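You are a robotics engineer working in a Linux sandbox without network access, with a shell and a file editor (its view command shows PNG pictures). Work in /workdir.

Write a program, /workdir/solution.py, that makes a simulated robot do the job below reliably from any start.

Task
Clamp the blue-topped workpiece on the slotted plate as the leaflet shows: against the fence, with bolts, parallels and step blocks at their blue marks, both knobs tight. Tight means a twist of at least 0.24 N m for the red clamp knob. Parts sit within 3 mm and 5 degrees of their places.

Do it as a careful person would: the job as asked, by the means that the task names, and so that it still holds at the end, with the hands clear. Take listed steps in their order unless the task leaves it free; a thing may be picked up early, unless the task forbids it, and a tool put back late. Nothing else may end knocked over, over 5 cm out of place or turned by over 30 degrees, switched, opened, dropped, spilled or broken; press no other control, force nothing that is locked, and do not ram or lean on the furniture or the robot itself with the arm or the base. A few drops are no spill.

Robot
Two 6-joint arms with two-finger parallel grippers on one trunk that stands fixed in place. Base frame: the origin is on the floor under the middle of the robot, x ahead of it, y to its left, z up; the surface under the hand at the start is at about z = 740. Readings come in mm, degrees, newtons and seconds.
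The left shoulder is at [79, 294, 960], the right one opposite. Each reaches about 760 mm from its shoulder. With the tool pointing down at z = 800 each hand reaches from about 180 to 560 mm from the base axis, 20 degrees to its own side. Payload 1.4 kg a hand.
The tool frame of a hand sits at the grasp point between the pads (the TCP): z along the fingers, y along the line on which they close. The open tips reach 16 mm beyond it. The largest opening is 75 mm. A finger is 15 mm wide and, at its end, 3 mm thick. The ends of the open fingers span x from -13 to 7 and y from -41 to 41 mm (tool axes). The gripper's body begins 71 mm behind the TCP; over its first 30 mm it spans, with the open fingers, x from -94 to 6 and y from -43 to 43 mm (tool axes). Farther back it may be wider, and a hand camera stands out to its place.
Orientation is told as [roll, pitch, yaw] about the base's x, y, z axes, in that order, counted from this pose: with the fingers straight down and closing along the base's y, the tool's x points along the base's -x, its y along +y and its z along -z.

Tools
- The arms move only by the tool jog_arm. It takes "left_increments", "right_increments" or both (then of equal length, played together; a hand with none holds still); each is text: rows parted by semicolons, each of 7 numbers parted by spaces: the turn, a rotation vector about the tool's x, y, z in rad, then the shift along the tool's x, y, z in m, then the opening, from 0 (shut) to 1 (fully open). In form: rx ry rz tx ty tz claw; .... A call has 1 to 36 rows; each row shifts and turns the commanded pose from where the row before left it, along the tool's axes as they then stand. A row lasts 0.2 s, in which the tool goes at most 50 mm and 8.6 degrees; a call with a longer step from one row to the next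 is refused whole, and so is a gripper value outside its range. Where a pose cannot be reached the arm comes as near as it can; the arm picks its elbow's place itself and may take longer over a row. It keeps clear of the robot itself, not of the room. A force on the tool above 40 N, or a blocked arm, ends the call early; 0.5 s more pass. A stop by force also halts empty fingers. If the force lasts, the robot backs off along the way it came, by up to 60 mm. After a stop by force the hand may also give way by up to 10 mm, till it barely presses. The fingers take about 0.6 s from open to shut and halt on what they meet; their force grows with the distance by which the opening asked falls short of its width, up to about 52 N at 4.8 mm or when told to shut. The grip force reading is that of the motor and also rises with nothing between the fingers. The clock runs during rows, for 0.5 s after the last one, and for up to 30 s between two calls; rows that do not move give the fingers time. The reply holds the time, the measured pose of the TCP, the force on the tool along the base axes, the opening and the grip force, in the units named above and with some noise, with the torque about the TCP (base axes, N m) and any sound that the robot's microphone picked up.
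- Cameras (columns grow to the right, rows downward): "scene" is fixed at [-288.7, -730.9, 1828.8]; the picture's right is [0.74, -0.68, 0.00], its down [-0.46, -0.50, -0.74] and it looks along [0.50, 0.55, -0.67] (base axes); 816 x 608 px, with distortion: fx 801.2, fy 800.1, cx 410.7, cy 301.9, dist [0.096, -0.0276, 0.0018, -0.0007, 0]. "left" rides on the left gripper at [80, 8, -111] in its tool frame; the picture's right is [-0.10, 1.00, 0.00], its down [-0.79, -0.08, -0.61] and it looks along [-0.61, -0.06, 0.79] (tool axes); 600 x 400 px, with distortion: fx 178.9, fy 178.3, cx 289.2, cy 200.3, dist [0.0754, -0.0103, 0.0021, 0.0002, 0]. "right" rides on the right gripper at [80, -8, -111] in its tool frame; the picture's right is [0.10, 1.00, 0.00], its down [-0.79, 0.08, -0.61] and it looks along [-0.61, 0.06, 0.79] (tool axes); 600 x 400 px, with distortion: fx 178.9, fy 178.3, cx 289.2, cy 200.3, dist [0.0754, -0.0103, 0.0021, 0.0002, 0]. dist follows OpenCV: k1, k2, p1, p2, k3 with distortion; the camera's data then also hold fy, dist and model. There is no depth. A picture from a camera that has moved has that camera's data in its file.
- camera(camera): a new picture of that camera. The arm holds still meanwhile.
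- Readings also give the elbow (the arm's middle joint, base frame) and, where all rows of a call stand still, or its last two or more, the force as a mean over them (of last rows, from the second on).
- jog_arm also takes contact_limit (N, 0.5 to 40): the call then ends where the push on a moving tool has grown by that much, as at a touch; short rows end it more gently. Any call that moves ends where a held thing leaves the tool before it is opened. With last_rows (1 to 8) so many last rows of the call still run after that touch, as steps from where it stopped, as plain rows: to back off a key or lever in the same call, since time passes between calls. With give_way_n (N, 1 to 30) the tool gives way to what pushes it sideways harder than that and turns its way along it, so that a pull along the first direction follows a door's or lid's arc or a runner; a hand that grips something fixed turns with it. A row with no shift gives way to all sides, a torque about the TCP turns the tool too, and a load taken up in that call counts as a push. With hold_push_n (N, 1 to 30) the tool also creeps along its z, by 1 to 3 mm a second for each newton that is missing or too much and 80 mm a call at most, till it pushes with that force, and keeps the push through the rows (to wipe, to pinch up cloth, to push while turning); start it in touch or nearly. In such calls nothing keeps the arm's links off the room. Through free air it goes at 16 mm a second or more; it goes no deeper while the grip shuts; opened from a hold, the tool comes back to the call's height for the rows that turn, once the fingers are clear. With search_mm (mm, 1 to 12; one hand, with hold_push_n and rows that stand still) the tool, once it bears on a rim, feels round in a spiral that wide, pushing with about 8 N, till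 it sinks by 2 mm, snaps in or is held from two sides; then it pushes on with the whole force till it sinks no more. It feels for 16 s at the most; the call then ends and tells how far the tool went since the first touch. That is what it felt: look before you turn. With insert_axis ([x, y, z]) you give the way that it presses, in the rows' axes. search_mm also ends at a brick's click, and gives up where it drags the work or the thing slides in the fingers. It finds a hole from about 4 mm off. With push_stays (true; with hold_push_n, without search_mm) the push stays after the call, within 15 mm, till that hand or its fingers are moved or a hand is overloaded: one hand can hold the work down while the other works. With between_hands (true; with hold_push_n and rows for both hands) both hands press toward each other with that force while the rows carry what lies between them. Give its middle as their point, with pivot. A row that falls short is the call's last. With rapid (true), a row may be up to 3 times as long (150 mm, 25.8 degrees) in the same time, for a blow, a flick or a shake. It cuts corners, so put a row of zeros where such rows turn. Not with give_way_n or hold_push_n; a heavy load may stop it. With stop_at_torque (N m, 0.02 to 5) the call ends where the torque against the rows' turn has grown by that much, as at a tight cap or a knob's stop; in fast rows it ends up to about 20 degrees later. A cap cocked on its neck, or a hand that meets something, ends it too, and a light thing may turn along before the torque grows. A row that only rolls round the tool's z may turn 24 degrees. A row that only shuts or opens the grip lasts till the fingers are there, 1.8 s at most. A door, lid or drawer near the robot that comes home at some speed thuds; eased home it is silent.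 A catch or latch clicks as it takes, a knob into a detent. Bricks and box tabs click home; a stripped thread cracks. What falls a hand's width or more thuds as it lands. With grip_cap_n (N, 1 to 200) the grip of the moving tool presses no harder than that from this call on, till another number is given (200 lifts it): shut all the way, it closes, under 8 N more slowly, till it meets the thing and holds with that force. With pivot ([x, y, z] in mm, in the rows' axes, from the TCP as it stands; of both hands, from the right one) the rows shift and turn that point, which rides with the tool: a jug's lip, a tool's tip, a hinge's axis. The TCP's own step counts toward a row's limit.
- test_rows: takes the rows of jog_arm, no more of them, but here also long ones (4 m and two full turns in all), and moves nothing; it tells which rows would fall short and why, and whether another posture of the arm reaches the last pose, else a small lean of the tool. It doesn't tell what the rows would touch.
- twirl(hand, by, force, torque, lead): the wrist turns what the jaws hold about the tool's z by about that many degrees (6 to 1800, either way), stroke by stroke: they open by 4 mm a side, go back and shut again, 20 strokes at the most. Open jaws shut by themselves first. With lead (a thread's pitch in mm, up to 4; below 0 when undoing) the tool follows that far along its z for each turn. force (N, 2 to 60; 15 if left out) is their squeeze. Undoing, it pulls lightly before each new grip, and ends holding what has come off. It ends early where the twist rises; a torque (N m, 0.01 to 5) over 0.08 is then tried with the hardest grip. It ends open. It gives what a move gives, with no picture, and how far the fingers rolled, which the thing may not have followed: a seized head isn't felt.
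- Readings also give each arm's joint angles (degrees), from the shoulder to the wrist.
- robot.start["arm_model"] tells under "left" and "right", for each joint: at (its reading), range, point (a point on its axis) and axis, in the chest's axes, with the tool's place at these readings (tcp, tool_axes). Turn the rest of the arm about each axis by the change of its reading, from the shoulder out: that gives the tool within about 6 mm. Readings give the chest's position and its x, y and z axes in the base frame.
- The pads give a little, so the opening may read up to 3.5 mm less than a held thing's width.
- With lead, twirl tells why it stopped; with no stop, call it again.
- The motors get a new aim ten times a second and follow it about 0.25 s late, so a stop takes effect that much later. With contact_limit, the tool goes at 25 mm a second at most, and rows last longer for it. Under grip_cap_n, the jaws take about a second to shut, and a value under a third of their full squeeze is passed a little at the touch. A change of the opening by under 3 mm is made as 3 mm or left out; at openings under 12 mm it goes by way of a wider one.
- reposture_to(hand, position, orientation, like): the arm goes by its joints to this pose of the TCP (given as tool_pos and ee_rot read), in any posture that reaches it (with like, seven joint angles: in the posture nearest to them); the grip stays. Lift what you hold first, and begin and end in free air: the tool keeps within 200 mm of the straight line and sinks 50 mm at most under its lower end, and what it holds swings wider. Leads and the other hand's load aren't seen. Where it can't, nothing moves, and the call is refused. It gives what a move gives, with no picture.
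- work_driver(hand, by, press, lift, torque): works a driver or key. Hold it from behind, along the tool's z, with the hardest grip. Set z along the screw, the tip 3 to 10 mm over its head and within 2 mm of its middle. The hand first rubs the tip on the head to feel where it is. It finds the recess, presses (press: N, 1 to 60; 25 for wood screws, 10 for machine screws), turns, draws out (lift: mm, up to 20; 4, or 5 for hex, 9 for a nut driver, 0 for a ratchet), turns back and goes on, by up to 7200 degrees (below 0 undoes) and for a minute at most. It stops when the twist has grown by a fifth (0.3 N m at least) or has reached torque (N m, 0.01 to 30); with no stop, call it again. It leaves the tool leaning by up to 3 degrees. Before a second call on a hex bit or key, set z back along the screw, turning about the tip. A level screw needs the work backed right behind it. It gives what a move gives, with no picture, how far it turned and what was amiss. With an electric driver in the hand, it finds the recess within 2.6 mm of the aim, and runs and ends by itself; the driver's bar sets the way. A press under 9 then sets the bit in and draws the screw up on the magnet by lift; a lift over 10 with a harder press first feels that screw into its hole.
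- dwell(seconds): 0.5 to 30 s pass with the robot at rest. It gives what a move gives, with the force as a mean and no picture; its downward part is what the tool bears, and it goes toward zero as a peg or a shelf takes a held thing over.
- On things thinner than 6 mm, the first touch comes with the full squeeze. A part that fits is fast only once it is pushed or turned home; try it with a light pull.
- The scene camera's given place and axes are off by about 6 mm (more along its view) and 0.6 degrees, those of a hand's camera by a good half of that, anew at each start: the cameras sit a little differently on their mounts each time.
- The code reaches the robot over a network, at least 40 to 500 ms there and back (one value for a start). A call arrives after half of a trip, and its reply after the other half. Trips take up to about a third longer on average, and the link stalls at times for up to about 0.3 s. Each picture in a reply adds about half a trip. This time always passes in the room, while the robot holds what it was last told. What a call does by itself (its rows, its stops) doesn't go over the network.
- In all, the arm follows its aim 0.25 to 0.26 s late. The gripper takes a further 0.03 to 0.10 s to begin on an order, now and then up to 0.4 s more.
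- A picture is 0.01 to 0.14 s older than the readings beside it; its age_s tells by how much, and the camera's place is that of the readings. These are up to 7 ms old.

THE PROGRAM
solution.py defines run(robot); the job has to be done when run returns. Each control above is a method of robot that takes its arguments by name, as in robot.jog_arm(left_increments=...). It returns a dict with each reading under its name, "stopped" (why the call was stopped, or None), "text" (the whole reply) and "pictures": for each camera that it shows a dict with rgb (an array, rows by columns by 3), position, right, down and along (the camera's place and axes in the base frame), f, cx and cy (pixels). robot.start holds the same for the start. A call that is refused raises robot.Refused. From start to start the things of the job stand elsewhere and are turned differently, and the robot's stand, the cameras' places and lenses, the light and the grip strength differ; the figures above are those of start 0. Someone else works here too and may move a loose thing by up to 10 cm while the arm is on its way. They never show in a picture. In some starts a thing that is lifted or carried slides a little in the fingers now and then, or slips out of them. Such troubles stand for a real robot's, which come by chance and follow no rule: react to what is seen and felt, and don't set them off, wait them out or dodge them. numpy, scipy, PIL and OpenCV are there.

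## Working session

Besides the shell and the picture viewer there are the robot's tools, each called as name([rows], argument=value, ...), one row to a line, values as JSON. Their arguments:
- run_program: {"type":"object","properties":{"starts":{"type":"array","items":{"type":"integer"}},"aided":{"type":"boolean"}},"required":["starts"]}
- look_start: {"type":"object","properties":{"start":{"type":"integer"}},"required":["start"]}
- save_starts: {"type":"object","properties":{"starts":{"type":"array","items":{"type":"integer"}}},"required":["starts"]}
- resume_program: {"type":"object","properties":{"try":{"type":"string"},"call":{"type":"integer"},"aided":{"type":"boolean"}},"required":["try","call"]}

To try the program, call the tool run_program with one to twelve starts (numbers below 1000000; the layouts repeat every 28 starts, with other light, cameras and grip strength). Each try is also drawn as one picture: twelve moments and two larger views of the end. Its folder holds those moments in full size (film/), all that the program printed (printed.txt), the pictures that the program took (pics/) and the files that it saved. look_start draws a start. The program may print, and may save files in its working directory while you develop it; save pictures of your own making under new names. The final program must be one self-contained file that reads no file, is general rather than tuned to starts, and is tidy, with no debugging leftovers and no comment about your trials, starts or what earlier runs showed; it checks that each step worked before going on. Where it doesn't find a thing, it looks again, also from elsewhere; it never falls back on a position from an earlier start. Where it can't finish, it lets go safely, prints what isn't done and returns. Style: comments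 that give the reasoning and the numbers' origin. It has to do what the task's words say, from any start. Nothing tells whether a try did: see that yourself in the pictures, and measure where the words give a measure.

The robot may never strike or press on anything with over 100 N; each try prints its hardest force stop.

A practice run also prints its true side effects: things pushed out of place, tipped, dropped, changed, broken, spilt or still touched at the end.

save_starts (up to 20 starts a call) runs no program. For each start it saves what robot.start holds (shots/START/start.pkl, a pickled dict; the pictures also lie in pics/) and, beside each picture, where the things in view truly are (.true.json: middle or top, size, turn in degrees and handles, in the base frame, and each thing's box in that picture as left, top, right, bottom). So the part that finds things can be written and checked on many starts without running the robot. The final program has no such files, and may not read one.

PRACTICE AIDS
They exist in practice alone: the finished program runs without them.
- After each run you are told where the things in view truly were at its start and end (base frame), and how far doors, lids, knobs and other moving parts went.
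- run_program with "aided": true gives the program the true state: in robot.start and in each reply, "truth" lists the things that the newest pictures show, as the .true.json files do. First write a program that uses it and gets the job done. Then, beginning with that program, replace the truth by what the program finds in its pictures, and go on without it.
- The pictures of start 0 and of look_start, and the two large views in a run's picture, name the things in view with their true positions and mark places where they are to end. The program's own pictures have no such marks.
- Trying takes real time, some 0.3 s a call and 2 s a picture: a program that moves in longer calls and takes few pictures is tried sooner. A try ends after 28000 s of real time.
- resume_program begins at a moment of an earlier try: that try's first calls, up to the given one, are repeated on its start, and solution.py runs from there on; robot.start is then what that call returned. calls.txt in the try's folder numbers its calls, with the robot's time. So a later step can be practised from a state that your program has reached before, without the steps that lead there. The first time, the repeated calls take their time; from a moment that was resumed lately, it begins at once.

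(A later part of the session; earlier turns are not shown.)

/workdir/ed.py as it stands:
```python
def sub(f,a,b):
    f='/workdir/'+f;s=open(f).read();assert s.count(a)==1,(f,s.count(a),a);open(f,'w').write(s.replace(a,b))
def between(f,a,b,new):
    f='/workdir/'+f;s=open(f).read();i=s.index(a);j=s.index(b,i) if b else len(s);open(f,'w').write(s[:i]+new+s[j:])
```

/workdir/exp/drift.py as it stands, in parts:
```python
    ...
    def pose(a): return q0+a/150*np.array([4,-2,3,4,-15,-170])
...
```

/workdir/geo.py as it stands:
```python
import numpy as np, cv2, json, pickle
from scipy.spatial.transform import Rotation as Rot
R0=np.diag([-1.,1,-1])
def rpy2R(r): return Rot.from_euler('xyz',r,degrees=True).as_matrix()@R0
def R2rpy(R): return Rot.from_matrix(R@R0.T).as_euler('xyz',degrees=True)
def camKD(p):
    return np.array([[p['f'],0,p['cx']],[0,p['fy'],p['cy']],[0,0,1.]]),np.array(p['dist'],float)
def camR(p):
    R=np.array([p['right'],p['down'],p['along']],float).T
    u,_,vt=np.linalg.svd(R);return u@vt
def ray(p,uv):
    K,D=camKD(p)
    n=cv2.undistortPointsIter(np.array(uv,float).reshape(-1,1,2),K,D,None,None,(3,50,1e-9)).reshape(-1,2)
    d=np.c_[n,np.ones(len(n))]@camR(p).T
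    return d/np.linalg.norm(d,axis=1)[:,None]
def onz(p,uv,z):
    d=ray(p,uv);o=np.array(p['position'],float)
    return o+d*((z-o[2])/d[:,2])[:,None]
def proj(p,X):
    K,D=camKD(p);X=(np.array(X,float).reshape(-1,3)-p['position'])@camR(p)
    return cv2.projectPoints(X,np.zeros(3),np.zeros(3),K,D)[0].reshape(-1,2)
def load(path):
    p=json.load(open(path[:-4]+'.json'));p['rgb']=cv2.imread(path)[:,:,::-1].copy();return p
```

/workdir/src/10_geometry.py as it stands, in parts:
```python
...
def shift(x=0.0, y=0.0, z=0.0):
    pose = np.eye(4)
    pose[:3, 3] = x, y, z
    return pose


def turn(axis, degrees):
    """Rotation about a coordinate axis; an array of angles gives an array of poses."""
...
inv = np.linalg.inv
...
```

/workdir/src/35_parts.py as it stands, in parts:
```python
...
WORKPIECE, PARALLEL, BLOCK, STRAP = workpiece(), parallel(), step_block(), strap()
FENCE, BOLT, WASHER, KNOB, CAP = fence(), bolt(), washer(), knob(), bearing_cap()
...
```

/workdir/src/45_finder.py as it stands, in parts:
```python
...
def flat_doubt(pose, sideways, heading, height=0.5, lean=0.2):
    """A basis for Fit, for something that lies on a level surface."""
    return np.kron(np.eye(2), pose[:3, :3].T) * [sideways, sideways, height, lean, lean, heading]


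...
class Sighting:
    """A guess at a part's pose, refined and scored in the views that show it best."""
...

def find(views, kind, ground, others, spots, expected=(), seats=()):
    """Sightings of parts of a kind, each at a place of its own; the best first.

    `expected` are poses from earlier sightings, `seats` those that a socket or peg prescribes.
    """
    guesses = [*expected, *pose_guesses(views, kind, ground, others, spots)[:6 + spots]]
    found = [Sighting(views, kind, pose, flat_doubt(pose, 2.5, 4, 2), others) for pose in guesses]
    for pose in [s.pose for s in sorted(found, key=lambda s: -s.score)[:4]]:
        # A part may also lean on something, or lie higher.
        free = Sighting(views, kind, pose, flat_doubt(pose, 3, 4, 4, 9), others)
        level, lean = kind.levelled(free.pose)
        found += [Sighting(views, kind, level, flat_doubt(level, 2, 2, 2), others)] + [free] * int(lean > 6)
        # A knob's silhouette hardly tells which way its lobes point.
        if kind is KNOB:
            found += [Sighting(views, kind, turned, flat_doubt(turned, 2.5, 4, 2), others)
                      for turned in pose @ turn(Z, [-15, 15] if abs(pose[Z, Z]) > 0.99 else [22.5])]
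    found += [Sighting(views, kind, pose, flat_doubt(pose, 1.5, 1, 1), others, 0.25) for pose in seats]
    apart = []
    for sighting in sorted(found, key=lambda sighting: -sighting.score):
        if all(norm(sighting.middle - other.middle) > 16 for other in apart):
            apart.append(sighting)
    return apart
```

```bash
cd /workdir && cat src/35_parts.py && cat dev.py t_state.py
```

```text
# ---------------------------------------------------------------- colours
# Pictures are compared with the table's brown: `red` and `blue` are the logarithms of these
# channels over the green one, `light` is that of green, and all three are zero on the table.
# Each paint tells from 0 to 1 how well a colour fits; the ramps lie between the measured
# colours of table and parts.

def log_colour(rgb):
    r, g, b = np.moveaxis(np.log(rgb + 4), -1, 0)
    return np.stack([r - g, b - g, g], -1)


def ramp(value, low, high):
    return ((value - low) / (high - low)).clip(0, 1)


def grey(red, blue, light):
    return ramp(blue - red, 0.12, 0.3) * ramp(blue, 0.7, 0.45) * ramp(red, -0.5, -0.38)


def black(red, blue, light):
    shade = ramp(light, -0.7, -1.0) * ramp(red, 0.3, 0.15) * ramp(red, -0.5, -0.38)
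    return np.maximum(grey(red, blue, light) * ramp(light, 0.3, -0.1), shade)


def steel(red, blue, light):
    return grey(red, blue, light) * ramp(light, -0.25, 0.05)


def bright_steel(red, blue, light):
    return steel(red, blue, light) * ramp(blue - red, 0.24, 0.36)


def blue_or_steel(red, blue, light):
    return np.maximum(ramp(blue, 0.35, 0.6), 0.7 * steel(red, blue, light))


def knob_red(red, blue, light):
    return ramp(red, 0.2, 0.45)


def fence_green(red, blue, light):
    return ramp(red, -0.3, -0.42) * ramp(blue, 0.4, 0.25)


def not_table(red, blue, light):
    return ramp(np.hypot(red, blue) + ramp(abs(light), 0.8, 1.2), 0.14, 0.24)


# ---------------------------------------------------------------- the parts
# A part's frame has its origin in the middle of its foot and z up, as it is built in.
# All sizes were measured in close pictures.

def turns(count):
    return turn(Z, np.arange(count) * 360 / count)


class Pinch:
    """Two opposite faces: `frame` lies midway with y across them, `faces` are (x0, x1, z0, z1)."""

    def __init__(self, frame, width, *faces):
        self.frame, self.width, self.faces = frame, width, np.array(faces, float)


class Kind:
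    """What all parts of one sort share.

    `symmetry` lists the poses that leave it the same and `rests` its other stable attitudes.
    `painted` are the pieces that show in its `paint`; bare steel mirrors the table in its
    sides, so where none are given only the face that lies uppermost counts. `shiny` are bright
    pieces that tell its ends apart. `faces`, if given, are the only directions from which it
    shows enough edges to be measured. From its `leans` it rights itself when it is let go.
    """

    def __init__(self, name, solid, paint, painted, symmetry, rests, pinches, shiny=(), faces=None,
                 leans=()):
        self.name, self.solid, self.paint, self.painted = name, solid, paint, painted
        self.symmetry, self.pinches, self.shiny, self.faces = symmetry, pinches, shiny, faces
        self.round = len(symmetry) >= 8  # its turn about its own axis does not matter
        self.skin = solid.skin(4)
        self.rests = [self.set_down(rest) for rest in [np.eye(4)] + rests]
        self.leans = [self.set_down(lean) for lean in leans]

    def set_down(self, attitude):
        """The attitude with its lowest point at z = 0 and its middle over the origin."""
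        x, y, _ = apply(attitude, self.solid.middle[None])[0]
        return shift(-x, -y, -self.solid.lowest(attitude)) @ attitude

    def levelled(self, pose):
        """The pose turned about its middle into the nearest stable attitude, and by what angle."""
        ups = (np.array(self.rests)[:, None] @ self.symmetry)[..., Z, :3].reshape(-1, 3)
        up = ups[(ups @ pose[Z, :3]).argmax()]
        angle = np.degrees(np.arccos(min(up @ pose[Z, :3], 1)))
        tilt = twist(np.r_[0, 0, 0, angle * unit(np.cross(up, pose[Z, :3]))])
        return pose @ about(self.solid.middle, tilt), angle

    def patch(self, pose):
        if self.painted:
            return self.painted
        height = apply(pose, self.solid.corners)[:, 2]
        return [self.solid.corners[height > np.median(height)]]

    def middle(self, pose):
        return (pose @ np.r_[self.solid.middle, 1])[..., :3]

    def gap(self, pose, other):
        """The least twist, about the part's middle, from `pose` to `other` or its equals."""
        centre = shift(*self.solid.middle)
        gaps = untwist(inv(pose @ centre) @ other @ self.symmetry @ centre)
        return gaps[norm(gaps, axis=1).argmin()] * [1, 1, 1, 1, 1, not self.round]

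    def matches(self, pose, others):
        """How many of the other poses are much the same as `pose`."""
        return sum(norm(self.gap(pose, other)) < 8 for other in others)


class Thing:
    def __init__(self, kind, pose=None):
        self.kind, self.pose = kind, pose  # no pose: it is not found, or it is in a hand
        self.goal = None  # where it is to be built in, once that is settled
        self.last_known = None  # its pose when it was last seen clearly or handled
        self.not_at = []  # the poses at which it has been missed

    @property
    def middle(self):
        return self.kind.middle(self.pose)

    def near_goal(self):
        return (self.pose is not None and self.goal is not None
                and norm((self.middle - self.kind.middle(self.goal))[:2]) < 15)

    def error(self):
        """How far it is off its goal, in mm or in twice as many degrees."""
        gap = self.kind.gap(self.pose, self.goal)
        return max(norm(gap[:3]), norm(gap[3:]) / 2)

    def nearly_placed(self):
        """Whether it stands on the right support, the right way round, and just needs shifting."""
        return self.near_goal() and self.error() < 8 and abs(self.middle - self.kind.middle(self.goal))[Z] < 2.5

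    def overlaps(self, other):
        """Whether another part, as it was sighted, would reach well into this one."""
        depth = self.kind.solid.distance(apply(inv(self.pose) @ other.pose, other.kind.skin))
        return (depth < -2).mean() > 0.04 or norm(self.middle - other.middle) < 9


ACROSS_X, ACROSS_Y, ACROSS_Z = turn(Z, 90), np.eye(4), turn(X, 90)
WHITE = np.array([0.33, 0.33, 0.33])


def workpiece():
    marks = Marks().add(circle(1, 20, sides=4) @ [[29.2, 24.2, 0], [-29.2, 24.2, 0], [0, 0, 1]],
                        (-0.5, -0.5, 1), closed=True)
    for line in ([(-27, 0, 20), (27, 0, 20)], [(0, -22, 20), (0, 22, 20)]):
        marks.add(line, (0.5, 0.5, 0), stroke=True)
    return Kind("workpiece", Solid(box(-30, 30, -25, 25, 0, 20), marks=marks), blue_or_steel, None,
                turns(2), [turn(X, 90), turn(Y, 90), turn(X, 180)],
                [Pinch(ACROSS_Y, 50, (-30, 30, 0, 20)), Pinch(ACROSS_X, 60, (-25, 25, 0, 20)),
                 Pinch(shift(z=10) @ ACROSS_Z, 20, (-30, 30, -25, 25))])


def parallel():
    over = shift(z=16) @ turn(X, 180)
    return Kind("parallel", Solid(box(-5, 5, -35, 35, 0, 16)), steel, None,
                np.vstack([turns(2), turns(2) @ over]), [turn(Y, 90)],
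                [Pinch(ACROSS_X, 10, (-35, 35, 0, 16)), Pinch(ACROSS_Y, 70, (-5, 5, 0, 16)),
                 Pinch(shift(z=8) @ ACROSS_Z, 16, (-5, 5, -35, 35))], leans=[turn(Y, 18)])


def step_block():
    steps = [(9 * i - 22.5, 22.5, 9 * i, 9 * i + 9) for i in range(5)]
    slabs = [box(x0, x1, -12.5, 12.5, z0, z1) for x0, x1, z0, z1 in steps]
    lengthwise = [Pinch(shift((x0 + x1) / 2) @ ACROSS_X, x1 - x0, (-12.5, 12.5, z0, z1))
                  for x0, x1, z0, z1 in steps[2:]]
    return Kind("step block", Solid(*slabs), black, slabs, turns(1),
                [turn(X, 90), turn(X, -90), turn(Y, -135)], [Pinch(ACROSS_Y, 25, *steps), *lengthwise],
                faces=unit(np.array([(-1, 0, 1), (0, 1, 0), (0, -1, 0)])),
                leans=[turn(X, 20), turn(X, -20), turn(Y, -45)])


def strap():
    nose = np.vstack([box(-35, -21, -12, 12, 0, 5), box(-27, -21, -12, 12, 10, 10)])
    pieces = [nose, box(5, 35, -12, 12, 0, 10), box(-21, 5, 4.75, 12, 0, 10),
              box(-21, 5, -12, -4.75, 0, 10)]
    return Kind("strap", Solid(*pieces), black, pieces, turns(1),
                [turn(X, 180), turn(X, 90), turn(X, -90), turn(Y, 90)],
                [Pinch(ACROSS_Y, 24, (-30, 35, 0, 10)), Pinch(ACROSS_X, 70, (-12, 12, 0, 5)),
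                 Pinch(shift(z=5) @ ACROSS_Z, 10, (5, 35, -12, 12))])


def fence():
    body = box(-28, 28, -7, 7, 10, 38)
    pins = [np.vstack([circle(2.6, 0, x, sides=12), rod(3.9, 1.5, 10, x, sides=12)])
            for x in (-PIN_Y, PIN_Y)]
    return Kind("fence", Solid(body, *pins), fence_green, [body], turns(2),
                [turn(X, 90), turn(Y, 90), turn(X, 180)],
                [Pinch(ACROSS_Y, 14, (-28, 28, 10, 38)), Pinch(ACROSS_X, 56, (-7, 7, 10, 38))], pins)


def bolt():
    head = box(-11, 11, -8.5, 8.5, 0, 5.5)
    shank = np.vstack([rod(4, 5.5, 77, sides=12), circle(3, 78, sides=12)])
    thread = Marks(1.5).add(circle(4.1, 48, sides=12), WHITE, closed=True)
    return Kind("bolt", Solid(head, shank, marks=thread), black, [head, rod(4, 5.5, 48)], turns(2),
                [turn(X, 93.6), turn(Y, 95.6)],
                [Pinch(frame, 8, (-3, 3, 15, 72)) for frame in turns(8)[:4]], [rod(4, 48, 78)])


def washer():
    hole = Marks(1.5).add(circle(4.5, 4), closed=True).add(circle(4.5, 0), closed=True)
    over = shift(z=4) @ turn(X, 180)
    return Kind("washer", Solid(rod(11, 0, 4, sides=24), marks=hole), bright_steel, None,
                np.vstack([turns(24), turns(24) @ over]), [], [Pinch(ACROSS_Y, 22, (-4, 4, 0, 4))])


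def knob():
    half = np.array([(16, 0.6), (15.1, 2.2), (12.9, 5.35)])
    outline = np.vstack([half * signs for signs in grid([1, -1], [1, -1])])
    pair = np.vstack([np.c_[outline * scale, np.full(len(outline), z)]
                      for scale, z in ((1, 8), (1, 18.5), (0.91, 20))])
    lobes = list(apply(turns(8)[:4], pair))
    marks = Marks(1.5).add(circle(7, 20), (0, 0.5, 0.5), closed=True)
    marks.add(circle(4, 20), -WHITE, closed=True).add(circle(4, 0), WHITE, closed=True)
    flat = turn(Z, 22.5)
    return Kind("knob", Solid(*lobes, rod(9, 0, 8), marks=marks), knob_red, lobes, turns(8),
                [turn(X, 180), turn(X, 90) @ flat, turn(X, 49) @ flat],
                [Pinch(flat, 29.8, (-6, 6, 8, 18.5)), Pinch(ACROSS_Y, 31.5, (-5, 5, 8, 18.5))])


def bearing_cap():
    """Another job's part, which is easily taken for the fence."""
    body, holes = box(-28, 28, -8.5, 8.5, 0, 12), Marks(1.5)
    for x in (-20, 20):
        holes.add(circle(3, 12, x, sides=12), -WHITE, closed=True)
    return Kind("bearing cap", Solid(body, marks=holes), fence_green, [body], turns(2), [], [])


WORKPIECE, PARALLEL, BLOCK, STRAP = workpiece(), parallel(), step_block(), strap()
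FENCE, BOLT, WASHER, KNOB, CAP = fence(), bolt(), washer(), knob(), bearing_cap()
# Turned thus onto its back, a step block looks just as it does standing.
ON_BACK = about(np.array([0, 0, 22.5]), turn(Y, 45) @ turn(X, 180) @ turn(Y, -45))


# ---------------------------------------------------------------- fixtures

def kit_board():
    """The wooden board with sockets for the bolts, sleeves, and pegs for the washers."""
    pieces = [box(-150, 150, -62, 62, 0, 8)]
    for side in (1, -1):
        for wall in (box(-13.3, -9.3, -16, 16, 8, 20), box(-9.3, 9.3, -16, -12, 8, 20)):
            pieces += list(apply(shift(110, 34 * side) @ turns(2), wall))
        pieces += [rod(8.5, 8, 20, 35, 18 * side, 8), rod(7, 8, 17, -40, 34 * side, 8)]
    return Solid(*pieces)


def slotted_plate():
    half = [box(-70, 70, RIM_Y, 142, SLOT_FLOOR, 0), box(RIM_X, 70, -RIM_Y, RIM_Y, SLOT_FLOOR, 0),
            box(SLOT_HALF, RIM_X, -LAND_END, LAND_END, SLOT_FLOOR, 0),
            box(-17, 17, 142, 172, TABLE, -10)]  # the last is the tab that holds it to the table
    return Solid(box(-70, 70, -142, 142, TABLE, SLOT_FLOOR),
                 *[piece for original in half for piece in apply(turns(2), original)])


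BOARD = kit_board()
BOARD_PLACES = {BOLT: [shift(110, y, 8) @ turn(Z, 90) for y in (34, -34)],
                WASHER: [shift(-40, y, 17) for y in (34, -34)]}
# The leaflet leans back by 30 degrees on a wedge; it is given 6 mm to spare.
LEAFLET = Solid(np.vstack([box(-6, 175, -224, 224, 0, 0), box(150, 175, -224, 224, 275, 275)]))
# Until the bench is surveyed, the hands keep out of the room in which the leaflet may stand,
# and above the bolts, which are the tallest parts.
LEAFLET_ZONE = Solid(LEAFLET.corners * [1, 1.3, 1] + [175, -20, TABLE])
TALL_ZONE = Solid(box(TABLE_FRONT, 330, TABLE_RIGHT, TABLE_LEFT, TABLE, TABLE + 86))
BEAM = Solid(box(-150, 165, -445, 445, 778, 863))  # it carries the arms; base frame
PLATE = slotted_plate()
import glob,pickle,json,time,sys
exec(compile(''.join(open(f).read() for f in sorted(glob.glob('/workdir/src/*.py'))),'src','exec'))
from geo import load
from mont import mont
np.set_printoptions(precision=2,suppress=True,linewidth=200)
def draw(view,items,crop=None,k=4,others=(),raw=False):
    """items: [(shape,pose)]; returns BGR crop around the first item"""
    P=[]
    for shape,pose in items:
        rows,out=shape.edges(apply(inv(pose),view.eye[None])[0]);p=apply(pose,rows[:,:3]);s=view.sees(p,others);P.append((view.project(p[s]),out[s]))
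    if crop is None or np.isscalar(crop):
        u=P[0][0] if len(P[0][0]) else np.array([[300,200.]]);c=(u.min(0)+u.max(0))/2;r=crop or max(30,(u.max(0)-u.min(0)).max()/2+12)
        k=k if crop else 200/r;crop=(c[0]-r,c[1]-r,c[0]+r,c[1]+r)
    M=np.array([[k,0,-crop[0]*k],[0,k,-crop[1]*k]],float)
    im=cv2.warpAffine(view.rgb,M,(int((crop[2]-crop[0])*k),int((crop[3]-crop[1])*k)),flags=cv2.INTER_CUBIC).clip(0,255)
    im=(255*(im/255)**.75).astype('u1')[:,:,::-1].copy()
    if not raw:
      for u,out in P:
        for x,o in zip(u*k+M[:,2],out): cv2.circle(im,tuple(int(v*16) for v in x),12,(0,255,0) if o else (0,255,255),-1,cv2.LINE_AA,4)
    return im
def runviews(run):
    L=pickle.load(open(f'/workdir/runs/{run}/log.pkl','rb'))
    files=sorted((f for f in glob.glob(f'/workdir/runs/{run}/pics/*.png') if not f.split('/')[-1].startswith('000_')),key=lambda f:int(f.split('/')[-1].split('_')[0]))
    S={s['n']:s for s in L['snaps']}
    def get(n):
        s=S[n];v=View(load(files[n-1]),s['pose'],hand_blockers(s['tool'],s['opening']),s.get('brown',0));v.n=n;v.info=s;v.file=files[n-1];return v
    return L,get
def zoom(v,p,half,out=400,up=True):
    """virtual upright pinhole view centred on world point p, covering +-half mm"""
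    z=unit(p-v.eye);x=unit(np.cross(z,[0,0,1.]));y=np.cross(z,x);g=(np.arange(out)-out/2+.5)/out*2*half
    P=p+g[None,:,None]*x+g[:,None,None]*y
    im=cv2.remap(v.rgb,v.project(P).astype('f4'),None,cv2.INTER_CUBIC).clip(0,255)
    def to(Q):
        d=Q-v.eye;d=d/(d@z)[:,None]*((p-v.eye)@z);return np.c_[d@x,d@y]/(2*half)*out+out/2-.5
    return (255*(im/255)**.75).astype('u1')[:,:,::-1].copy(),to
def over(v,p,half,items,out=400,others=()):
    im,to=zoom(v,p,half,out)
    for shape,pose in items:
        rows,o=shape.edges(apply(inv(pose),v.eye[None])[0]);P=apply(pose,rows[:,:3]);s=v.sees(P,others)
        for x,k in zip(to(P[s]),o[s]): cv2.circle(im,tuple(int(a*16) for a in x),14,(0,255,0) if k else (0,255,255),-1,cv2.LINE_AA,4)
    return im
def plane(v,o,ex,ey,rx,ry,k=10,tick=5):
    """rectify onto the plane o+a*ex+b*ey (b up), with ticks"""
    a=np.arange(rx[0],rx[1],1/k)+.5/k;b=np.arange(ry[1],ry[0],-1/k)-.5/k
    P=np.array(o,float)+a[None,:,None]*np.array(ex,float)+b[:,None,None]*np.array(ey,float)
    im=cv2.remap(v.rgb,v.project(P).astype('f4'),None,cv2.INTER_CUBIC).clip(0,255)
    im=(255*(im/255)**.6).astype('u1')[:,:,::-1].copy()
    for x in np.arange(np.ceil(rx[0]/tick)*tick,rx[1],tick):
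        for y in np.arange(np.ceil(ry[0]/tick)*tick,ry[1],tick):
            c=(int((x-rx[0])*k),int((ry[1]-y)*k));cv2.drawMarker(im,c,(0,255,255) if x and y else (0,0,255),cv2.MARKER_CROSS,5,1)
        if x%(2*tick)==0: cv2.putText(im,'%g'%x,(int((x-rx[0])*k)-6,im.shape[0]-3),0,.4,(0,255,0),1)
    for y in np.arange(np.ceil(ry[0]/tick)*tick,ry[1],tick): cv2.putText(im,'%g'%y,(0,int((ry[1]-y)*k)+4),0,.4,(0,255,0),1)
    return im

KIND={k.name:k for k in Bench.PARTS}
def tile(ims,cols,name='tmp/t.png'):
    h=max(i.shape[0] for i in ims);w=max(i.shape[1] for i in ims);rows=-(-len(ims)//cols);o=np.zeros((rows*h,cols*w,3),'u1')
    for k,i in enumerate(ims): o[k//cols*h:k//cols*h+i.shape[0],k%cols*w:k%cols*w+i.shape[1]]=i
    cv2.imwrite('/workdir/'+name,o)
def label(im,t): cv2.putText(im,str(t),(4,14),0,.5,(255,255,0),1);return im
def full(v): return label((255*(v.rgb/255)**.75).astype('u1')[:,:,::-1].copy(),v.n)
from dev import *
import types
src=open('/workdir/exp/log.py').read()
FIX=dict(plate=PLATE,board=BOARD,leaflet=LEAFLET,beam=BEAM,tall=TALL_ZONE,lz=LEAFLET_ZONE);CALLS=[0]
exec(src[src.index('def load_state'):src.index('_do=Job.do')])
def job_at(run,check,snap=None):
    d=pickle.load(open('/workdir/shots/0/start.pkl','rb'));job=Job(types.SimpleNamespace(start=d))
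    load_state(job,pickle.load(open(f'/workdir/runs/{run}/check.pkl','rb'))[check])
    if snap:
        L,get=runviews(run)
        for t,(n,p) in zip(job.bench.things,get(snap).info['things']): t.pose=p
    return job
def tilt(t): return np.degrees(np.arccos(-t[...,2,2]))
```

```bash
cd /workdir && cat src/40_vision.py && cat src/60_bench.py
```

```text
# ---------------------------------------------------------------- pictures and edge fitting

class View:
    """A picture with its camera's pose and the solids (with poses) that may block its sight."""

    def __init__(self, picture, pose, blockers=(), brown=0, locked=False):
        self.rgb = picture["rgb"].astype(np.float32)
        self.brown = brown  # the table's log_colour for this camera
        self.focal = np.array([picture["f"], picture["fy"]])
        self.centre = np.array([picture["cx"], picture["cy"]])
        self.distortion = np.array(picture["dist"], float)
        self.pose = pose
        self.blockers = list(blockers)
        self.locked = locked  # whether its pose has been measured on the plate

    @property
    def eye(self):
        return self.pose[:3, 3]

    def project(self, points):
        local = (points - self.eye) @ self.pose[:3, :3]
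        x, y = np.moveaxis(local[..., :2] / np.maximum(local[..., 2:], 1e-3), -1, 0)
        k1, k2, p1, p2, _ = self.distortion
        # The lens polynomial folds back far outside the picture, so it is cut off there.
        r2 = np.minimum(x * x + y * y, 5)
        gain = 1 + k1 * r2 + k2 * r2 * r2
        bent = [x * gain + 2 * p1 * x * y + p2 * (r2 + 2 * x * x),
                y * gain + 2 * p2 * x * y + p1 * (r2 + 2 * y * y)]
        pixels = np.stack(bent, -1) * self.focal + self.centre
        return np.where((r2 < 5)[..., None], pixels, -999.0)

    def colours(self, pixels):
        """Colours at a two-dimensional array of pixel positions."""
        return cv2.remap(self.rgb, pixels.astype(np.float32), None, cv2.INTER_LINEAR,
                         borderMode=cv2.BORDER_REPLICATE)

    def painted(self, points, paint):
        colour = log_colour(self.colours(self.project(points))) - self.brown
        return paint(*np.moveaxis(colour, -1, 0)).astype(np.float32)

    def frames(self, pixels):
        return ((pixels > 4) & (pixels < np.array(self.rgb.shape[1::-1]) - 5)).all(-1)

    def sees(self, points, others=()):
        """Which points lie inside the picture with nothing in front of them."""
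        seen = self.frames(self.project(points))
        rays = unit(points - self.eye)
        for solid, pose in self.blockers + list(others):
            middle = apply(pose, solid.middle[None])[0] - self.eye
            close = seen & (middle @ middle - (rays @ middle) ** 2 < solid.radius ** 2)
            if close.any():
                back = inv(pose)
                seen[close] = ~solid.hides(apply(back, points[close]), apply(back, self.eye[None])[0])
        return seen


class Profiles:
    """Edge strength across each visible edge point of a shape, within `reach` pixels."""

    STEP = 0.5

    def __init__(self, views, shape, pose, reach, others):
        self.offsets = np.arange(-reach, reach + 0.01, self.STEP)
        parts = [(np.zeros((0, len(self.offsets))), np.zeros((0, 6)), np.zeros(0, bool))]
        parts += filter(None, (self.sample(view, shape, pose, others) for view in views))
        self.strength, self.slope, self.outline = (np.concatenate(p) for p in zip(*parts))

    def sample(self, view, shape, pose, others):
        rows, outline = shape.edges(apply(inv(pose), view.eye[None])[0])
        points = apply(pose, rows[:, :3])
        seen = view.sees(points, others)
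        rows, outline, points = rows[seen], outline[seen], points[seen]
        if not len(rows):
            return None
        pixels = view.project(points)
        tangent = unit(view.project(points + 0.1 * rows[:, 3:6] @ pose[:3, :3].T) - pixels)
        normal = tangent[:, ::-1] * [-1, 1]
        moved = [view.project(apply(pose @ twist(e), rows[:, :3])) for e in np.eye(6) * 0.01]
        slope = ((np.array(moved) - pixels) * normal).sum(-1).T / 0.01
        wider = np.arange(-4, len(self.offsets) + 4) * self.STEP + self.offsets[0]
        line = pixels[:, None] + normal[:, None] * wider[:, None]
        c = sum(view.colours(line + aside * tangent[:, None]) for aside in (-0.9, 0, 0.9)) / 3
        step = (c[:, 2:-6] + c[:, 3:-5] - c[:, 5:-3] - c[:, 6:-2]) / 2
        ridge = 2 * c[:, 4:-4] - c[:, :-8] - c[:, 8:]
        tint, stroke = rows[:, None, 6:9], rows[:, 9, None, None] > 0
        tinted = (np.where(stroke, ridge, step) * tint).sum(-1)
        strength = np.where(tint.any(-1), tinted, norm(step, axis=-1) / 1.5)
        # Whatever a typical place along the profiles shows is grain, not edge.
        strength = np.maximum(strength - np.percentile(abs(strength), 40), 0)
        return strength, slope, outline

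    def best_step(self, basis, mean, rng):
        """The step (in units of `basis`) that lays the most edge points on edges.

        Random trials, drawn ever closer round the best ones, avoid the nearest wrong edge.
        """
        some = rng.permutation(len(self.slope))[:250]
        score = self.strength[some] / (self.strength[some] + 15)
        slope, spread = self.slope[some] @ basis / self.STEP, np.eye(basis.shape[1])
        centre, count = mean.copy(), len(self.offsets)
        for blur in (3.0, 2.0, 1.2, 0.7):
            soft = cv2.GaussianBlur(score, (0, 1), blur)
            trials = centre + rng.standard_normal((1200, len(mean))) @ spread
            trials[0] = 0
            at = (trials @ slope.T + count / 2).astype(int).clip(0, count - 1)
            value = soft[np.arange(len(some)), at].mean(1) - 0.003 * ((trials - mean) ** 2).sum(1)
            elite = trials[np.argsort(-value)[:25]]
            centre = elite[:8].mean(0)
            spread = np.linalg.cholesky(np.cov(elite.T) + 1e-6 * np.eye(len(mean))).T
        return centre

    def peaks(self):
        """For each point the offset of the best edge near it, and a weight from 0 to 1."""
        s = self.strength
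        crest = (s[:, 1:-1] >= s[:, :-2]) & (s[:, 1:-1] > s[:, 2:])
        merit = crest * np.sqrt(s[:, 1:-1]) * np.exp(-0.25 * self.offsets[1:-1] ** 2)
        best, rows = merit.argmax(1) + 1, np.arange(len(s))
        before, top, after = (s[rows, best + k] for k in (-1, 0, 1))
        within = 0.5 * (before - after) / np.minimum(before - 2 * top + after, -1e-3)
        weight = crest[rows, best - 1] * ((top - 3) / 15).clip(0, 1)
        return self.offsets[best] + self.STEP * within.clip(-1, 1), weight


class Fit:
    """The pose at which a shape's edges lie on those of the pictures.

    The columns of `basis` are the one-sigma twists by which the guess may be off. `support` is
    the share of the outline that found an edge, `count` the number of outline points in sight,
    `merit` the number of all points that found one and `information` the inverse covariance.
    """

    EDGE_NOISE = 0.8  # px; far above the scatter of a point, as neighbours err together

    def __init__(self, views, shape, guess, basis, others=()):
        self.pose, self.support, self.count, self.merit = guess, 0.0, 0, 0.0
        self.information = np.zeros((6, 6))
        step = np.zeros(basis.shape[1])
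        rng = np.random.default_rng(0)
        found = Profiles(views, shape, guess, 2, others)
        if len(found.slope) < 8:
            return
        reach = np.percentile(norm(found.slope @ basis, axis=1), 80)
        while reach > 1.0:
            found = Profiles(views, shape, self.pose, min(round(2.5 * reach) + 2, 40), others)
            if len(found.slope) < 8:
                return
            share = reach / np.percentile(norm(found.slope @ basis, axis=1), 80)
            step += share * found.best_step(basis * share, np.zeros(len(step)), rng)
            self.pose, reach = guess @ twist(basis @ step), reach / 3
        for _ in range(3):
            found = Profiles(views, shape, self.pose, 3, others)
            if len(found.slope) < 8:
                return
            offset, weight = found.peaks()
            slope, change = found.slope @ basis, np.zeros(len(step))
            for scale in (1.5, 1.0, 0.6, 0.5):
                trust = weight / (1 + ((offset - slope @ change) / scale) ** 2) ** 2
                weighted = slope.T * trust / self.EDGE_NOISE ** 2
                change = np.linalg.solve(weighted @ slope + np.eye(len(step)),
                                         weighted @ offset - step)
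            step += change
            self.pose = guess @ twist(basis @ step)
        hit = np.sqrt(weight) * np.exp(-((offset - slope @ change) / 0.8) ** 2)
        self.count, self.merit = int(found.outline.sum()), hit.sum()
        self.support = hit[found.outline].sum() / max(self.count, 8)
        self.information = (found.slope.T * trust) @ found.slope / self.EDGE_NOISE ** 2


# ---------------------------------------------------------------- the bench

class Relief:
    """Height map of the bench in 1 mm cells, to tell how much room a hand has.

    A hand that is above the map can also be lifted straight out.
    """

    CORNER, SIZE = np.array([-450, -600]), (850, 1250)
    MARGINS = np.array([0, 1, 2, 3, 5, 8, 12, 20])

    def __init__(self, solids, floor):
        height = np.full(self.SIZE, floor, np.float32)
        for solid, pose in solids:
            self.stamp(height, solid, pose)
        discs = [cv2.getStructuringElement(cv2.MORPH_ELLIPSE, (2 * m + 1,) * 2) if m < 6
                 else np.ones((int(1.7 * m) | 1,) * 2, np.uint8) for m in self.MARGINS]
        self.maps = np.stack([cv2.dilate(height, disc) for disc in discs], -1)

    def stamp(self, height, solid, pose):
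        for piece, planes in zip(solid.pieces, solid.planes):
            corners = apply(pose, piece)[:, :2] - self.CORNER
            low = np.floor(corners.min(0)).astype(int).clip(0, self.SIZE)
            high = np.ceil(corners.max(0) + 1).astype(int).clip(0, self.SIZE)
            x, y = np.ogrid[low[0]:high[0], low[1]:high[1]]
            top, bottom = np.inf, -np.inf
            for a, b, c, d in np.unique(planes, axis=0) @ inv(pose):
                level = a * (x + self.CORNER[0]) + b * (y + self.CORNER[1]) + d
                if c > -1e-4:
                    top = np.minimum(top, -level / max(c, 1e-4))
                else:
                    bottom = np.maximum(bottom, -level / c)
            cells = height[low[0]:high[0], low[1]:high[1]]
            np.maximum(cells, top, out=cells, where=top > bottom, casting="unsafe")

    def below(self, points):
        """The greatest height within each of the MARGINS round the points."""
        cells = np.rint(points[..., :2] - self.CORNER).astype(int).clip(0, np.subtract(self.SIZE, 1))
        return self.maps[cells[..., 0], cells[..., 1]]

    def room(self, points, headroom):
        """Sideways room (mm) of each set of points; -1 if one lacks `headroom` below it."""
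        above = points[..., 2:].astype(np.float32) - np.float32(headroom) > self.below(points)
        return np.r_[-1, self.MARGINS][above.all(-2).sum(-1)]

    def hand_room(self, tools, opening, headroom=1.0):
        """Sideways room of the whole hand at each pose. The body is modelled more coarsely
        than the fingers, so it is given 3 mm more below and 5 mm more all round."""
        room = self.room(apply(tools, BODY_SKIN), headroom + 3)
        room = np.where(room == self.MARGINS[-1], room, room - 5)
        opening = np.broadcast_to(opening, room.shape)
        for side in (1, -1):
            free = room >= 0
            finger = (FINGER_SKIN + opening[free, None, None] * [0, 0.5, 0]) * [1, side, 1]
            room[free] = np.minimum(room[free], self.room(apply(tools[free], finger), headroom))
        return room


class Bench:
    """What is known to lie where."""

    PARTS = {BOLT: 2, FENCE: 1, PARALLEL: 2, WORKPIECE: 1, BLOCK: 2, STRAP: 2, WASHER: 2, KNOB: 2}
    CELL = 2.5
    LITTER_TOP = TABLE + 24  # the other jobs' parts on this table are no higher

    def __init__(self):
        self.things = [Thing(kind) for kind, count in self.PARTS.items() for _ in range(count)]
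        self.begun = False
        self.fixtures = {PLATE: np.eye(4)}
        self.zones = {LEAFLET_ZONE: np.eye(4), TALL_ZONE: np.eye(4)}  # these bar hands, not sight
        self.table = level_grid((TABLE_FRONT, 330), (TABLE_RIGHT, TABLE_LEFT), self.CELL, TABLE)
        self.litter = np.zeros(self.table.shape[:2], bool)  # where things of no known kind lie

    def missing(self, kind=None):
        return [t for t in self.things if t.pose is None and kind in (None, t.kind)]

    def solids(self, but=()):
        return [*self.fixtures.items(),
                *[(t.kind.solid, t.pose) for t in self.things if t.pose is not None and t not in but]]

    def relief(self, but=(), floor=TABLE):
        return Relief([*self.solids(but), *self.zones.items()], floor)

    def ground(self, centre, half):
        """The part of the table within `half` of a point, raised where the board lies, and
        where the plate does once anything can have fallen on it."""
        first, last = self.cells(centre - half), self.cells(centre + half)
        points = self.table[first[0]:last[0] + 1, first[1]:last[1] + 1].copy()
        for solid, half_size, top in ((BOARD, (150, 62), TABLE + 8), (PLATE, (70, 142), 0)):
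            if solid in self.fixtures and (solid is BOARD or self.begun):
                local = apply(inv(self.fixtures[solid]), points)[..., :2]
                points[(abs(local) < half_size).all(-1), 2] = top
        return points

    def cells(self, points):
        cells = np.rint((points[..., :2] - self.table[0, 0, :2]) / self.CELL).astype(int)
        return cells.clip(0, np.subtract(self.litter.shape, 1))

    def in_litter(self, points):
        """For each set of points, how deep (mm) it may dip into things of no known kind."""
        i, j = np.moveaxis(self.cells(points), -1, 0)
        return (self.litter[i, j] * (self.LITTER_TOP - points[..., 2])).max(-1, initial=0)

    def chart(self, views):
        """Note where something unknown covers the table."""
        covered, _ = mosaic(views, self.table, not_table, self.solids())
        # A part hides some table in each view; only what is never bare has a footing there.
        litter = cv2.morphologyEx(np.uint8(covered > 0.75), cv2.MORPH_OPEN, np.ones((3, 3))) > 0
        near_known = Relief(self.solids(), TABLE).below(self.table)[..., 4] > TABLE + 1
        self.litter = litter & ~near_known

    def free_spots(self, kind, but):
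        """Points of the table where a part can be put down, and the free room round each."""
        taken = self.litter | (self.relief(but).below(self.table)[..., 0] > TABLE + 1)
        taken[:6] = taken[:, -6:] = True  # the table's front and left edges
        room = cv2.distanceTransform(np.uint8(~taken), cv2.DIST_L2, 5) * self.CELL
        spots, room = self.table[::4, ::4].reshape(-1, 3), room[::4, ::4].ravel()
        enough = room > kind.solid.radius + 4
        return spots[enough], room[enough]
```

```bash
cd /workdir && cat src/10_geometry.py && sed -n 1,97p src/30_models.py
```

```text
import contextlib
import functools

import cv2
import numpy as np
from scipy.spatial import ConvexHull
from scipy.spatial.transform import Rotation

# ---------------------------------------------------------------- rigid motions
# A pose is a 4 x 4 matrix; lengths are in mm and angles in degrees throughout.

X, Y, Z = 0, 1, 2


def shift(x=0.0, y=0.0, z=0.0):
    pose = np.eye(4)
    pose[:3, 3] = x, y, z
    return pose


def turn(axis, degrees):
    """Rotation about a coordinate axis; an array of angles gives an array of poses."""
    a = np.radians(degrees)
    pose = np.zeros(np.shape(a) + (4, 4)) + np.eye(4)
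    i, j = (axis + 1) % 3, (axis + 2) % 3
    pose[..., i, i] = pose[..., j, j] = np.cos(a)
    pose[..., j, i], pose[..., i, j] = np.sin(a), -np.sin(a)
    return pose


def about(point, motion):
    """A motion carried out about a point rather than about the origin."""
    return shift(*point) @ motion @ shift(*-np.asarray(point))


def twist(step):
    """The pose of a shift (first three numbers) and a rotation vector (last three)."""
    pose = shift(*step[:3])
    pose[:3, :3] = cv2.Rodrigues(np.radians(np.array(step[3:], float)))[0]
    return pose


def untwist(pose):
    angles = Rotation.from_matrix(pose[..., :3, :3]).as_rotvec(degrees=True)
    return np.concatenate([pose[..., :3, 3], angles], -1)


def raised(pose, height):
    """The pose moved up; an array of heights gives an array of poses."""
    return pose + np.multiply.outer(height, shift(z=1) - np.eye(4))


def heading_of(pose):
    return np.degrees(np.arctan2(pose[Y, X], pose[X, X]))


inv = np.linalg.inv
norm = np.linalg.norm


def apply(pose, points):
    return points @ np.swapaxes(pose[..., :3, :3], -1, -2) + pose[..., None, :3, 3]


def unit(vectors):
    return vectors / (norm(vectors, axis=-1, keepdims=True) + 1e-12)


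def grid(*axes):
    """All combinations of the given values, one to a row."""
    return np.stack(np.meshgrid(*axes, indexing="ij"), -1).reshape(-1, len(axes)).astype(float)


# ---------------------------------------------------------------- arm kinematics
# Link lengths and joint ranges are those of robot.start["arm_model"]. `side` is +1 for the
# left arm and -1 for its mirror image, the right one. The third of the seven joints in the
# readings is a dummy and is left out.

SHOULDER = np.array([60.0, 300.0, 960.0])
UPPER_ARM, FOREARM, ELBOW_OFFSET, SHOULDER_OFFSET = 264.0, 245.0, 60.0, 20.0
WRIST, HAND, TCP_OFFSET = 73.9, 166.4, 44.0
# The elbow's range goes down to 15 degrees, but from about 32 on the hand follows no farther.
JOINT_MIN = np.array([-148.0, -88.0, 29.0, -88.0, 2.0, -118.0])
JOINT_MAX = np.array([173.0, 118.0, 175.0, 88.0, 178.0, 118.0])
FINGERS_DOWN = turn(Y, 180)


def forward(q, side):
    """The tool's pose in the base frame for the joint angles q[..., 6]."""
    return (shift(*SHOULDER * [1, side, 1]) @ turn(Z, -side * q[..., 0]) @ shift(SHOULDER_OFFSET)
            @ turn(Y, q[..., 1]) @ shift(z=UPPER_ARM)
            @ turn(Y, q[..., 2]) @ shift(-ELBOW_OFFSET, 0, FOREARM)
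            @ turn(Y, q[..., 3]) @ shift(z=WRIST)
            @ turn(X, -side * (q[..., 4] - 90)) @ turn(Z, -side * q[..., 5])
            @ shift(TCP_OFFSET, 0, HAND))


def backward(pose, side):
    """Joint angles (elbow up) for tool poses; NaN where the arm is too short."""
    wrist = (pose @ [-TCP_OFFSET, 0, -HAND, 1])[..., :3] - SHOULDER * [1, side, 1]
    azimuth = np.degrees(np.arctan2(wrist[..., 1], wrist[..., 0]))
    m = turn(Z, -azimuth) @ pose
    pitch = np.arctan2(m[..., 0, 2], m[..., 2, 2]) % (2 * np.pi)
    out = np.hypot(wrist[..., 0], wrist[..., 1]) - SHOULDER_OFFSET - WRIST * np.sin(pitch)
    up = wrist[..., 2] - WRIST * np.cos(pitch)
    lower = np.hypot(FOREARM, ELBOW_OFFSET)
    cos = (out ** 2 + up ** 2 - UPPER_ARM ** 2 - lower ** 2) / (2 * UPPER_ARM * lower)
    bend = np.arccos(np.where(abs(cos) <= 1, cos, np.nan))
    lift = np.arctan2(out, up) - np.arctan2(lower * np.sin(bend), UPPER_ARM + lower * cos)
    elbow = bend + np.arctan2(ELBOW_OFFSET, FOREARM)
    rest = np.degrees([lift, elbow, pitch - lift - elbow,
                       np.pi / 2 + side * np.arcsin(m[..., 1, 2].clip(-1, 1)),
                       -side * np.arctan2(m[..., 1, 0], m[..., 1, 1])])
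    return np.stack([-side * azimuth, *rest], -1)


def joint_room(q):
    """Degrees to the nearest joint limit; negative where the pose is out of reach."""
    return np.nan_to_num(np.minimum(q - JOINT_MIN, JOINT_MAX - q).min(-1), nan=-99.0)


def jacobian(function, x, step=1e-3):
    """Derivative of a pose by the numbers x, as twists in the pose's own axes."""
    home = inv(function(x))
    return untwist(np.array([home @ function(x + e) for e in np.eye(len(x)) * step])).T / step


# ---------------------------------------------------------------- the hand
# Tool frame. The finger's outline was triangulated from the hand camera at several openings;
# the body's box is the one in the robot's description, with 4 mm to spare.

MAX_OPENING = 75.0
FINGER_FRONT, FINGER_TIP, FINGER_END = 6.4, 16.0, -7.0
CAMERA_MOUNT = {1: twist([80.3, 7.9, -110.85, -28.46, -31.33, 91.74]),
                -1: twist([80.3, -7.9, -110.85, -30.54, -27.70, 81.10])}


def finger_solid(margin):
    """The finger on the +y side, with its pad in the plane y = 0."""
    sections = [box(back - margin, FINGER_FRONT + margin, 0, thickness + margin, z, z)
                for z, back, thickness in ((FINGER_TIP + margin, FINGER_END, 2.6), (8, -11, 3.9),
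                                           (-12, -29.5, 7.5), (-72, -88, 32))]
    return Solid(*[np.vstack(pair) for pair in zip(sections, sections[1:])])


def finger_marks(opening):
    """The fingers' outline as the hand's camera sees it."""
    front = FINGER_FRONT
    lines = ([(front, 3.13, 12), (front, 7.47, -12.2), (front, 16.64, -34), (front, 24.05, -52)],
             [(-10.9, 0, 8), (-17.1, 0, 1), (-34, 1.2, -17)],
             [(front, 0.2, 14.6), (front, 2.1, 14.6)])
    marks = Marks(1.2)
    for line in lines:
        for side in (1, -1):
            marks.add((np.array(line) + [0, opening / 2, 0]) * [1, side, 1])
    return marks


FINGER_SHADOW = finger_solid(1.2)
MIRROR = np.diag([1.0, -1, 1, 1])
BODY = Solid(box(-98, 10, -52, 52, -105, -58), rod(38, -250, -105, x=-TCP_OFFSET, sides=12))


# Points that stand for the hand in collision checks. The camera is a 22 mm cube on a stalk.
FINGER_SKIN = np.vstack([(skin := finger_solid(0).skin(2.5))[skin[:, 2] > -8],
                         (skin := finger_solid(0).skin(4.5))[skin[:, 2] <= -8]])
BODY_SKIN = np.vstack([
    Solid(box(-94, 6, -44, 44, -92, -64)).skin(12), grid([-94, -80], np.linspace(-44, 44, 9), [-51]),
    *[apply(mount, grid([-11, 0, 11], [-11, 0, 11], [-24, -13, -2])) for mount in CAMERA_MOUNT.values()],
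    along(np.array([80, 0, -116]), np.array([-14, 0, -116]), 10),
    circle(75, -190, x=-TCP_OFFSET, sides=12)])
# The few that come nearest to the table as the hand tilts, each with its headroom.
HAND_OUTLINE = np.array([(FINGER_FRONT, 0, FINGER_TIP + 0.5, 1), (FINGER_END, 0, FINGER_TIP + 0.5, 1),
                         (106, 0, -120, 1), (-96, 0, -50, 1)])
# Balls (x, y, z, radius) that the robot keeps off its own body; they were mapped with test_rows.
GUARD_BALLS = np.array([(x, side * y, z, radius) for side in (1, -1) for x, y, z, radius in (
    (0, 40, 10, 27), (-10, 40, -10, 46), (-20, 40, -50, 64), (-90, 40, -80, 46), (85, 0, -130, 42))])


def hand_blockers(tool, opening):
    return [(FINGER_SHADOW, tool @ shift(y=opening / 2)), (BODY, tool),
            (FINGER_SHADOW, tool @ MIRROR @ shift(y=opening / 2))]


# ---------------------------------------------------------------- the plate
# The plate's frame is the world frame: origin in the middle of its top, x away from the robot,
# y to the left along the slots. All sizes were measured in close pictures.

TABLE, TABLE_FRONT, TABLE_LEFT, TABLE_RIGHT = -30.0, -195.0, 335.0, -480.0
SLOT_HALF, SLOT_PITCH, LAND_END = 4.8, 48.0, 102.0
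RIM_X, RIM_Y, RIM_WIDTH = 62.0, 134.0, 8.0
BOLT_Y, FENCE_X, PIN_Y, PARALLEL_Y = 43.0, 32.0, 18.0, 20.0
SLOT_FLOOR = -13.5


def on_plate(points):
    return (abs(points[..., :2]) < [75, 147]).all(-1)


def plate_marks():
    metal, rim, blue = (0, 1, 0), (0, 0, 1), (-0.5, -0.5, 1)
    s, p, e, x, y, w = SLOT_HALF, SLOT_PITCH, LAND_END, RIM_X, RIM_Y, RIM_WIDTH
    marks = Marks()
    for near, far in ((s, p - s), (s - p, -s)):
        marks.add([(near, -e), (far, -e), (far, e), (near, e)], metal, closed=True)
    half = [(p + s, e), (p + s, -e), (x, -e), (x, -y), (-x, -y), (-x, -e)]
    marks.add(half + [(-a, -b) for a, b in half], metal, closed=True)
    marks.add(np.array([(-1, -1), (1, -1), (1, 1), (-1, 1)]) * (x + w, y + w), rim, closed=True)
    for end in (1, -1):
        marks.add(circle(4.1, 0, FENCE_X, end * PIN_Y, 12)[::-1], metal, closed=True)
        marks.add([(-7.5, end * BOLT_Y), (-17, end * BOLT_Y + 4), (-17, end * BOLT_Y - 4)],
                  blue, closed=True)
        a, b = end * (PARALLEL_Y - 6.5), end * (PARALLEL_Y + 6.5)
        strokes = [[(s + 1, a), (24, a), (24, b), (s + 1, b)]]
        strokes += [[(-s - 1, k), (s + 1 - p, k)] for k in (a, b)]
        strokes += [np.array([(s + 1, 53.6), (14, 53.6), (14, e - 2)]) * (k, end) for k in (1, -1)]
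        for stroke in strokes:
            marks.add(stroke, blue, stroke=True)
    return marks


PLATE_MARKS = plate_marks()
```

```bash
cd /workdir && python - <<'E'
from ed import *
sub('src/45_finder.py','''        # A knob's silhouette hardly tells which way its lobes point.
        if kind is KNOB:
            found += [Sighting(views, kind, turned, flat_doubt(turned, 2.5, 4, 2), others)
                      for turned in pose @ turn(Z, [-15, 15] if abs(pose[Z, Z]) > 0.99 else [22.5])]
''','''        found += [Sighting(views, kind, alike, flat_doubt(alike, 2.5, 4, 2), others)
                  for alike in look_alikes(kind, pose)]
''')
sub('src/45_finder.py','''def find(views, kind, ground''','''def look_alikes(kind, pose):
    """Poses with much the same silhouette: it hardly tells which way a knob's lobes point, or
    where a long part ends."""
    if kind is KNOB:
        return pose @ turn(Z, [-15, 15] if abs(pose[Z, Z]) > 0.99 else [22.5])
    length = {PARALLEL: shift(y=9), STRAP: shift(x=7), FENCE: shift(x=7)}
    return [pose @ length[kind], pose @ inv(length[kind])] if kind in length else []


def find(views, kind, ground''')
E
grep -nE "snap (10[0-9]) " runs/048_start193/dbg.txt | head; grep -n "sight" runs/048_start193/dbg.txt | grep -i parallel | head -20
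```

```text
338:    snap 100 r t=565 plate n=927 s=0.89 [ 0.1  0.3  0.2  0.  -0.   0. ]
341:    snap 101 r t=568 plate n=742 s=0.84 [ 0.1 -0.3 -0.8 -0.   0.1  0. ]
342:    snap 102 r t=574 plate n=632 s=0.87 [ 0.2  0.8  0.   0.1 -0.1  0.1]
346:    snap 103 l t=585 plate n=379 s=0.89 [ 0.3  0.1 -0.7  0.1 -0.1 -0.1]
347:    snap 104 l t=590 plate n=0 s=0.00 UNLOCKED
352:    snap 105 l t=600 plate n=252 s=0.86 [ 0.3  0.7 -0.8  0.1 -0.1 -0. ]
355:    snap 106 l t=602 plate n=51 s=0.86 UNLOCKED
361:    snap 107 l t=611 plate n=197 s=0.96 [-0.3 -0.3  1.1 -0.1 -0.1 -0.1]
365:    snap 108 l t=617 plate n=873 s=0.93 [ 0.1  0.   0.1 -0.  -0.   0.1]
369:    snap 109 l t=621 plate n=859 s=0.91 [-0.5 -0.4 -1.3 -0.1  0.2 -0. ]
29:   sightings parallel [24, 25, 26] 0.86+0.70 [-146.  102.  -22.] | 0.73+0.53 [-23. 308. -22.] | 0.54+0.27 [  93. -485.  -17.] | 0.20+0.35 [192. -47. -23.]
302:   sightings parallel [91, 92] 0.74+0.57 [-146.  102.  -22.]
348:   sightings parallel [103, 104] 0.70+0.42 [-24. 290. -23.] | 0.67+0.40 [-23. 309. -23.]
422:   sightings parallel [120, 121] 0.12+0.37 [-11.  21.   8.] | 0.12+0.37 [-11.  21.   8.]
426:   sightings parallel [122, 123] 0.05+0.22 [-12.  20.   8.] | 0.06+0.12 [-13.  20.   8.] | 0.00+0.09 [-17.  22.   5.]
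431:   sightings parallel [124, 125, 126] 0.29+0.13 [ -88. -110.  -22.] | 0.10+0.31 [-9. 27.  8.] | 0.09+0.26 [-3. 31.  5.]
435:   sightings parallel [127, 128, 129] 0.06+0.29 [-10.  32.   8.]
446:   sightings parallel [137, 138, 139] 0.55+0.62 [295. 290. -25.] | 0.13+0.23 [-3. 31.  8.] | 0.00+0.13 [-53.  47.   8.] | 0.27+0.07 [323. 351. -24.]
449:   sightings parallel [140, 141] 0.00+0.00 [295. 290. -26.]
464:   sightings parallel [152, 153, 154] 0.76+0.32 [  91. -484.  -17.] | 0.38+0.23 [222. 235. -22.] | 0.03+0.31 [-3. 25.  8.] | 0.32+0.18 [ 127. -456.  -24.]
467:   sightings parallel [155, 156] 0.40+0.27 [  90. -482.  -17.] | 0.72+0.51 [ 142. -489.  -22.]
472:   sightings parallel [157, 158] 0.13+0.44 [-11.  21.   8.] | 0.13+0.42 [-11.  21.   8.] | 0.09+0.29 [-5. 32.  9.]
481:   sightings parallel [160, 161] 0.25+0.37 [-16.  18.   8.] | 0.25+0.37 [-16.  18.   8.] | 0.09+0.33 [-6. 31.  8.]
485:   sightings parallel [162, 163] -0.17+0.32 [ 3. 23.  8.] | 0.04+0.11 [-17.  18.   8.] | 0.04+0.11 [-17.  18.   8.] | -0.03+0.14 [-11.  24.   5.]
490:   sightings parallel [164, 165, 166] 0.08+0.28 [-3. 25.  8.] | 0.07+0.28 [-1. 31.  5.] | 0.34+0.29 [ -71. -153.  -18.]
494:   sightings parallel [167, 168, 169] 0.25+0.37 [-9. 28.  8.] | 0.24+0.35 [-3. 29.  8.] | 0.24+0.32 [-9. 30.  8.]
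505:   sightings parallel [177, 178, 179] 0.56+0.57 [295. 288. -25.] | -0.07+0.42 [-13.  17.   8.] | 0.11+0.29 [-11.  28.   8.] | 0.66+0.26 [230. 229. -24.]
508:   sightings parallel [180, 181] -0.00+0.07 [297. 284. -12.]
523:   sightings parallel [192, 193, 194] 0.72+0.33 [  91. -483.  -17.] | 0.36+0.23 [222. 234. -23.] | 0.38+0.16 [ 114. -454.  -21.] | 0.26+0.13 [ 103. -470.  -22.]
526:   sightings parallel [195, 196] 0.38+0.23 [  91. -482.  -17.] | 0.67+0.30 [ 130. -460.  -18.] | 0.56+0.61 [ 140. -481.   -8.]
```

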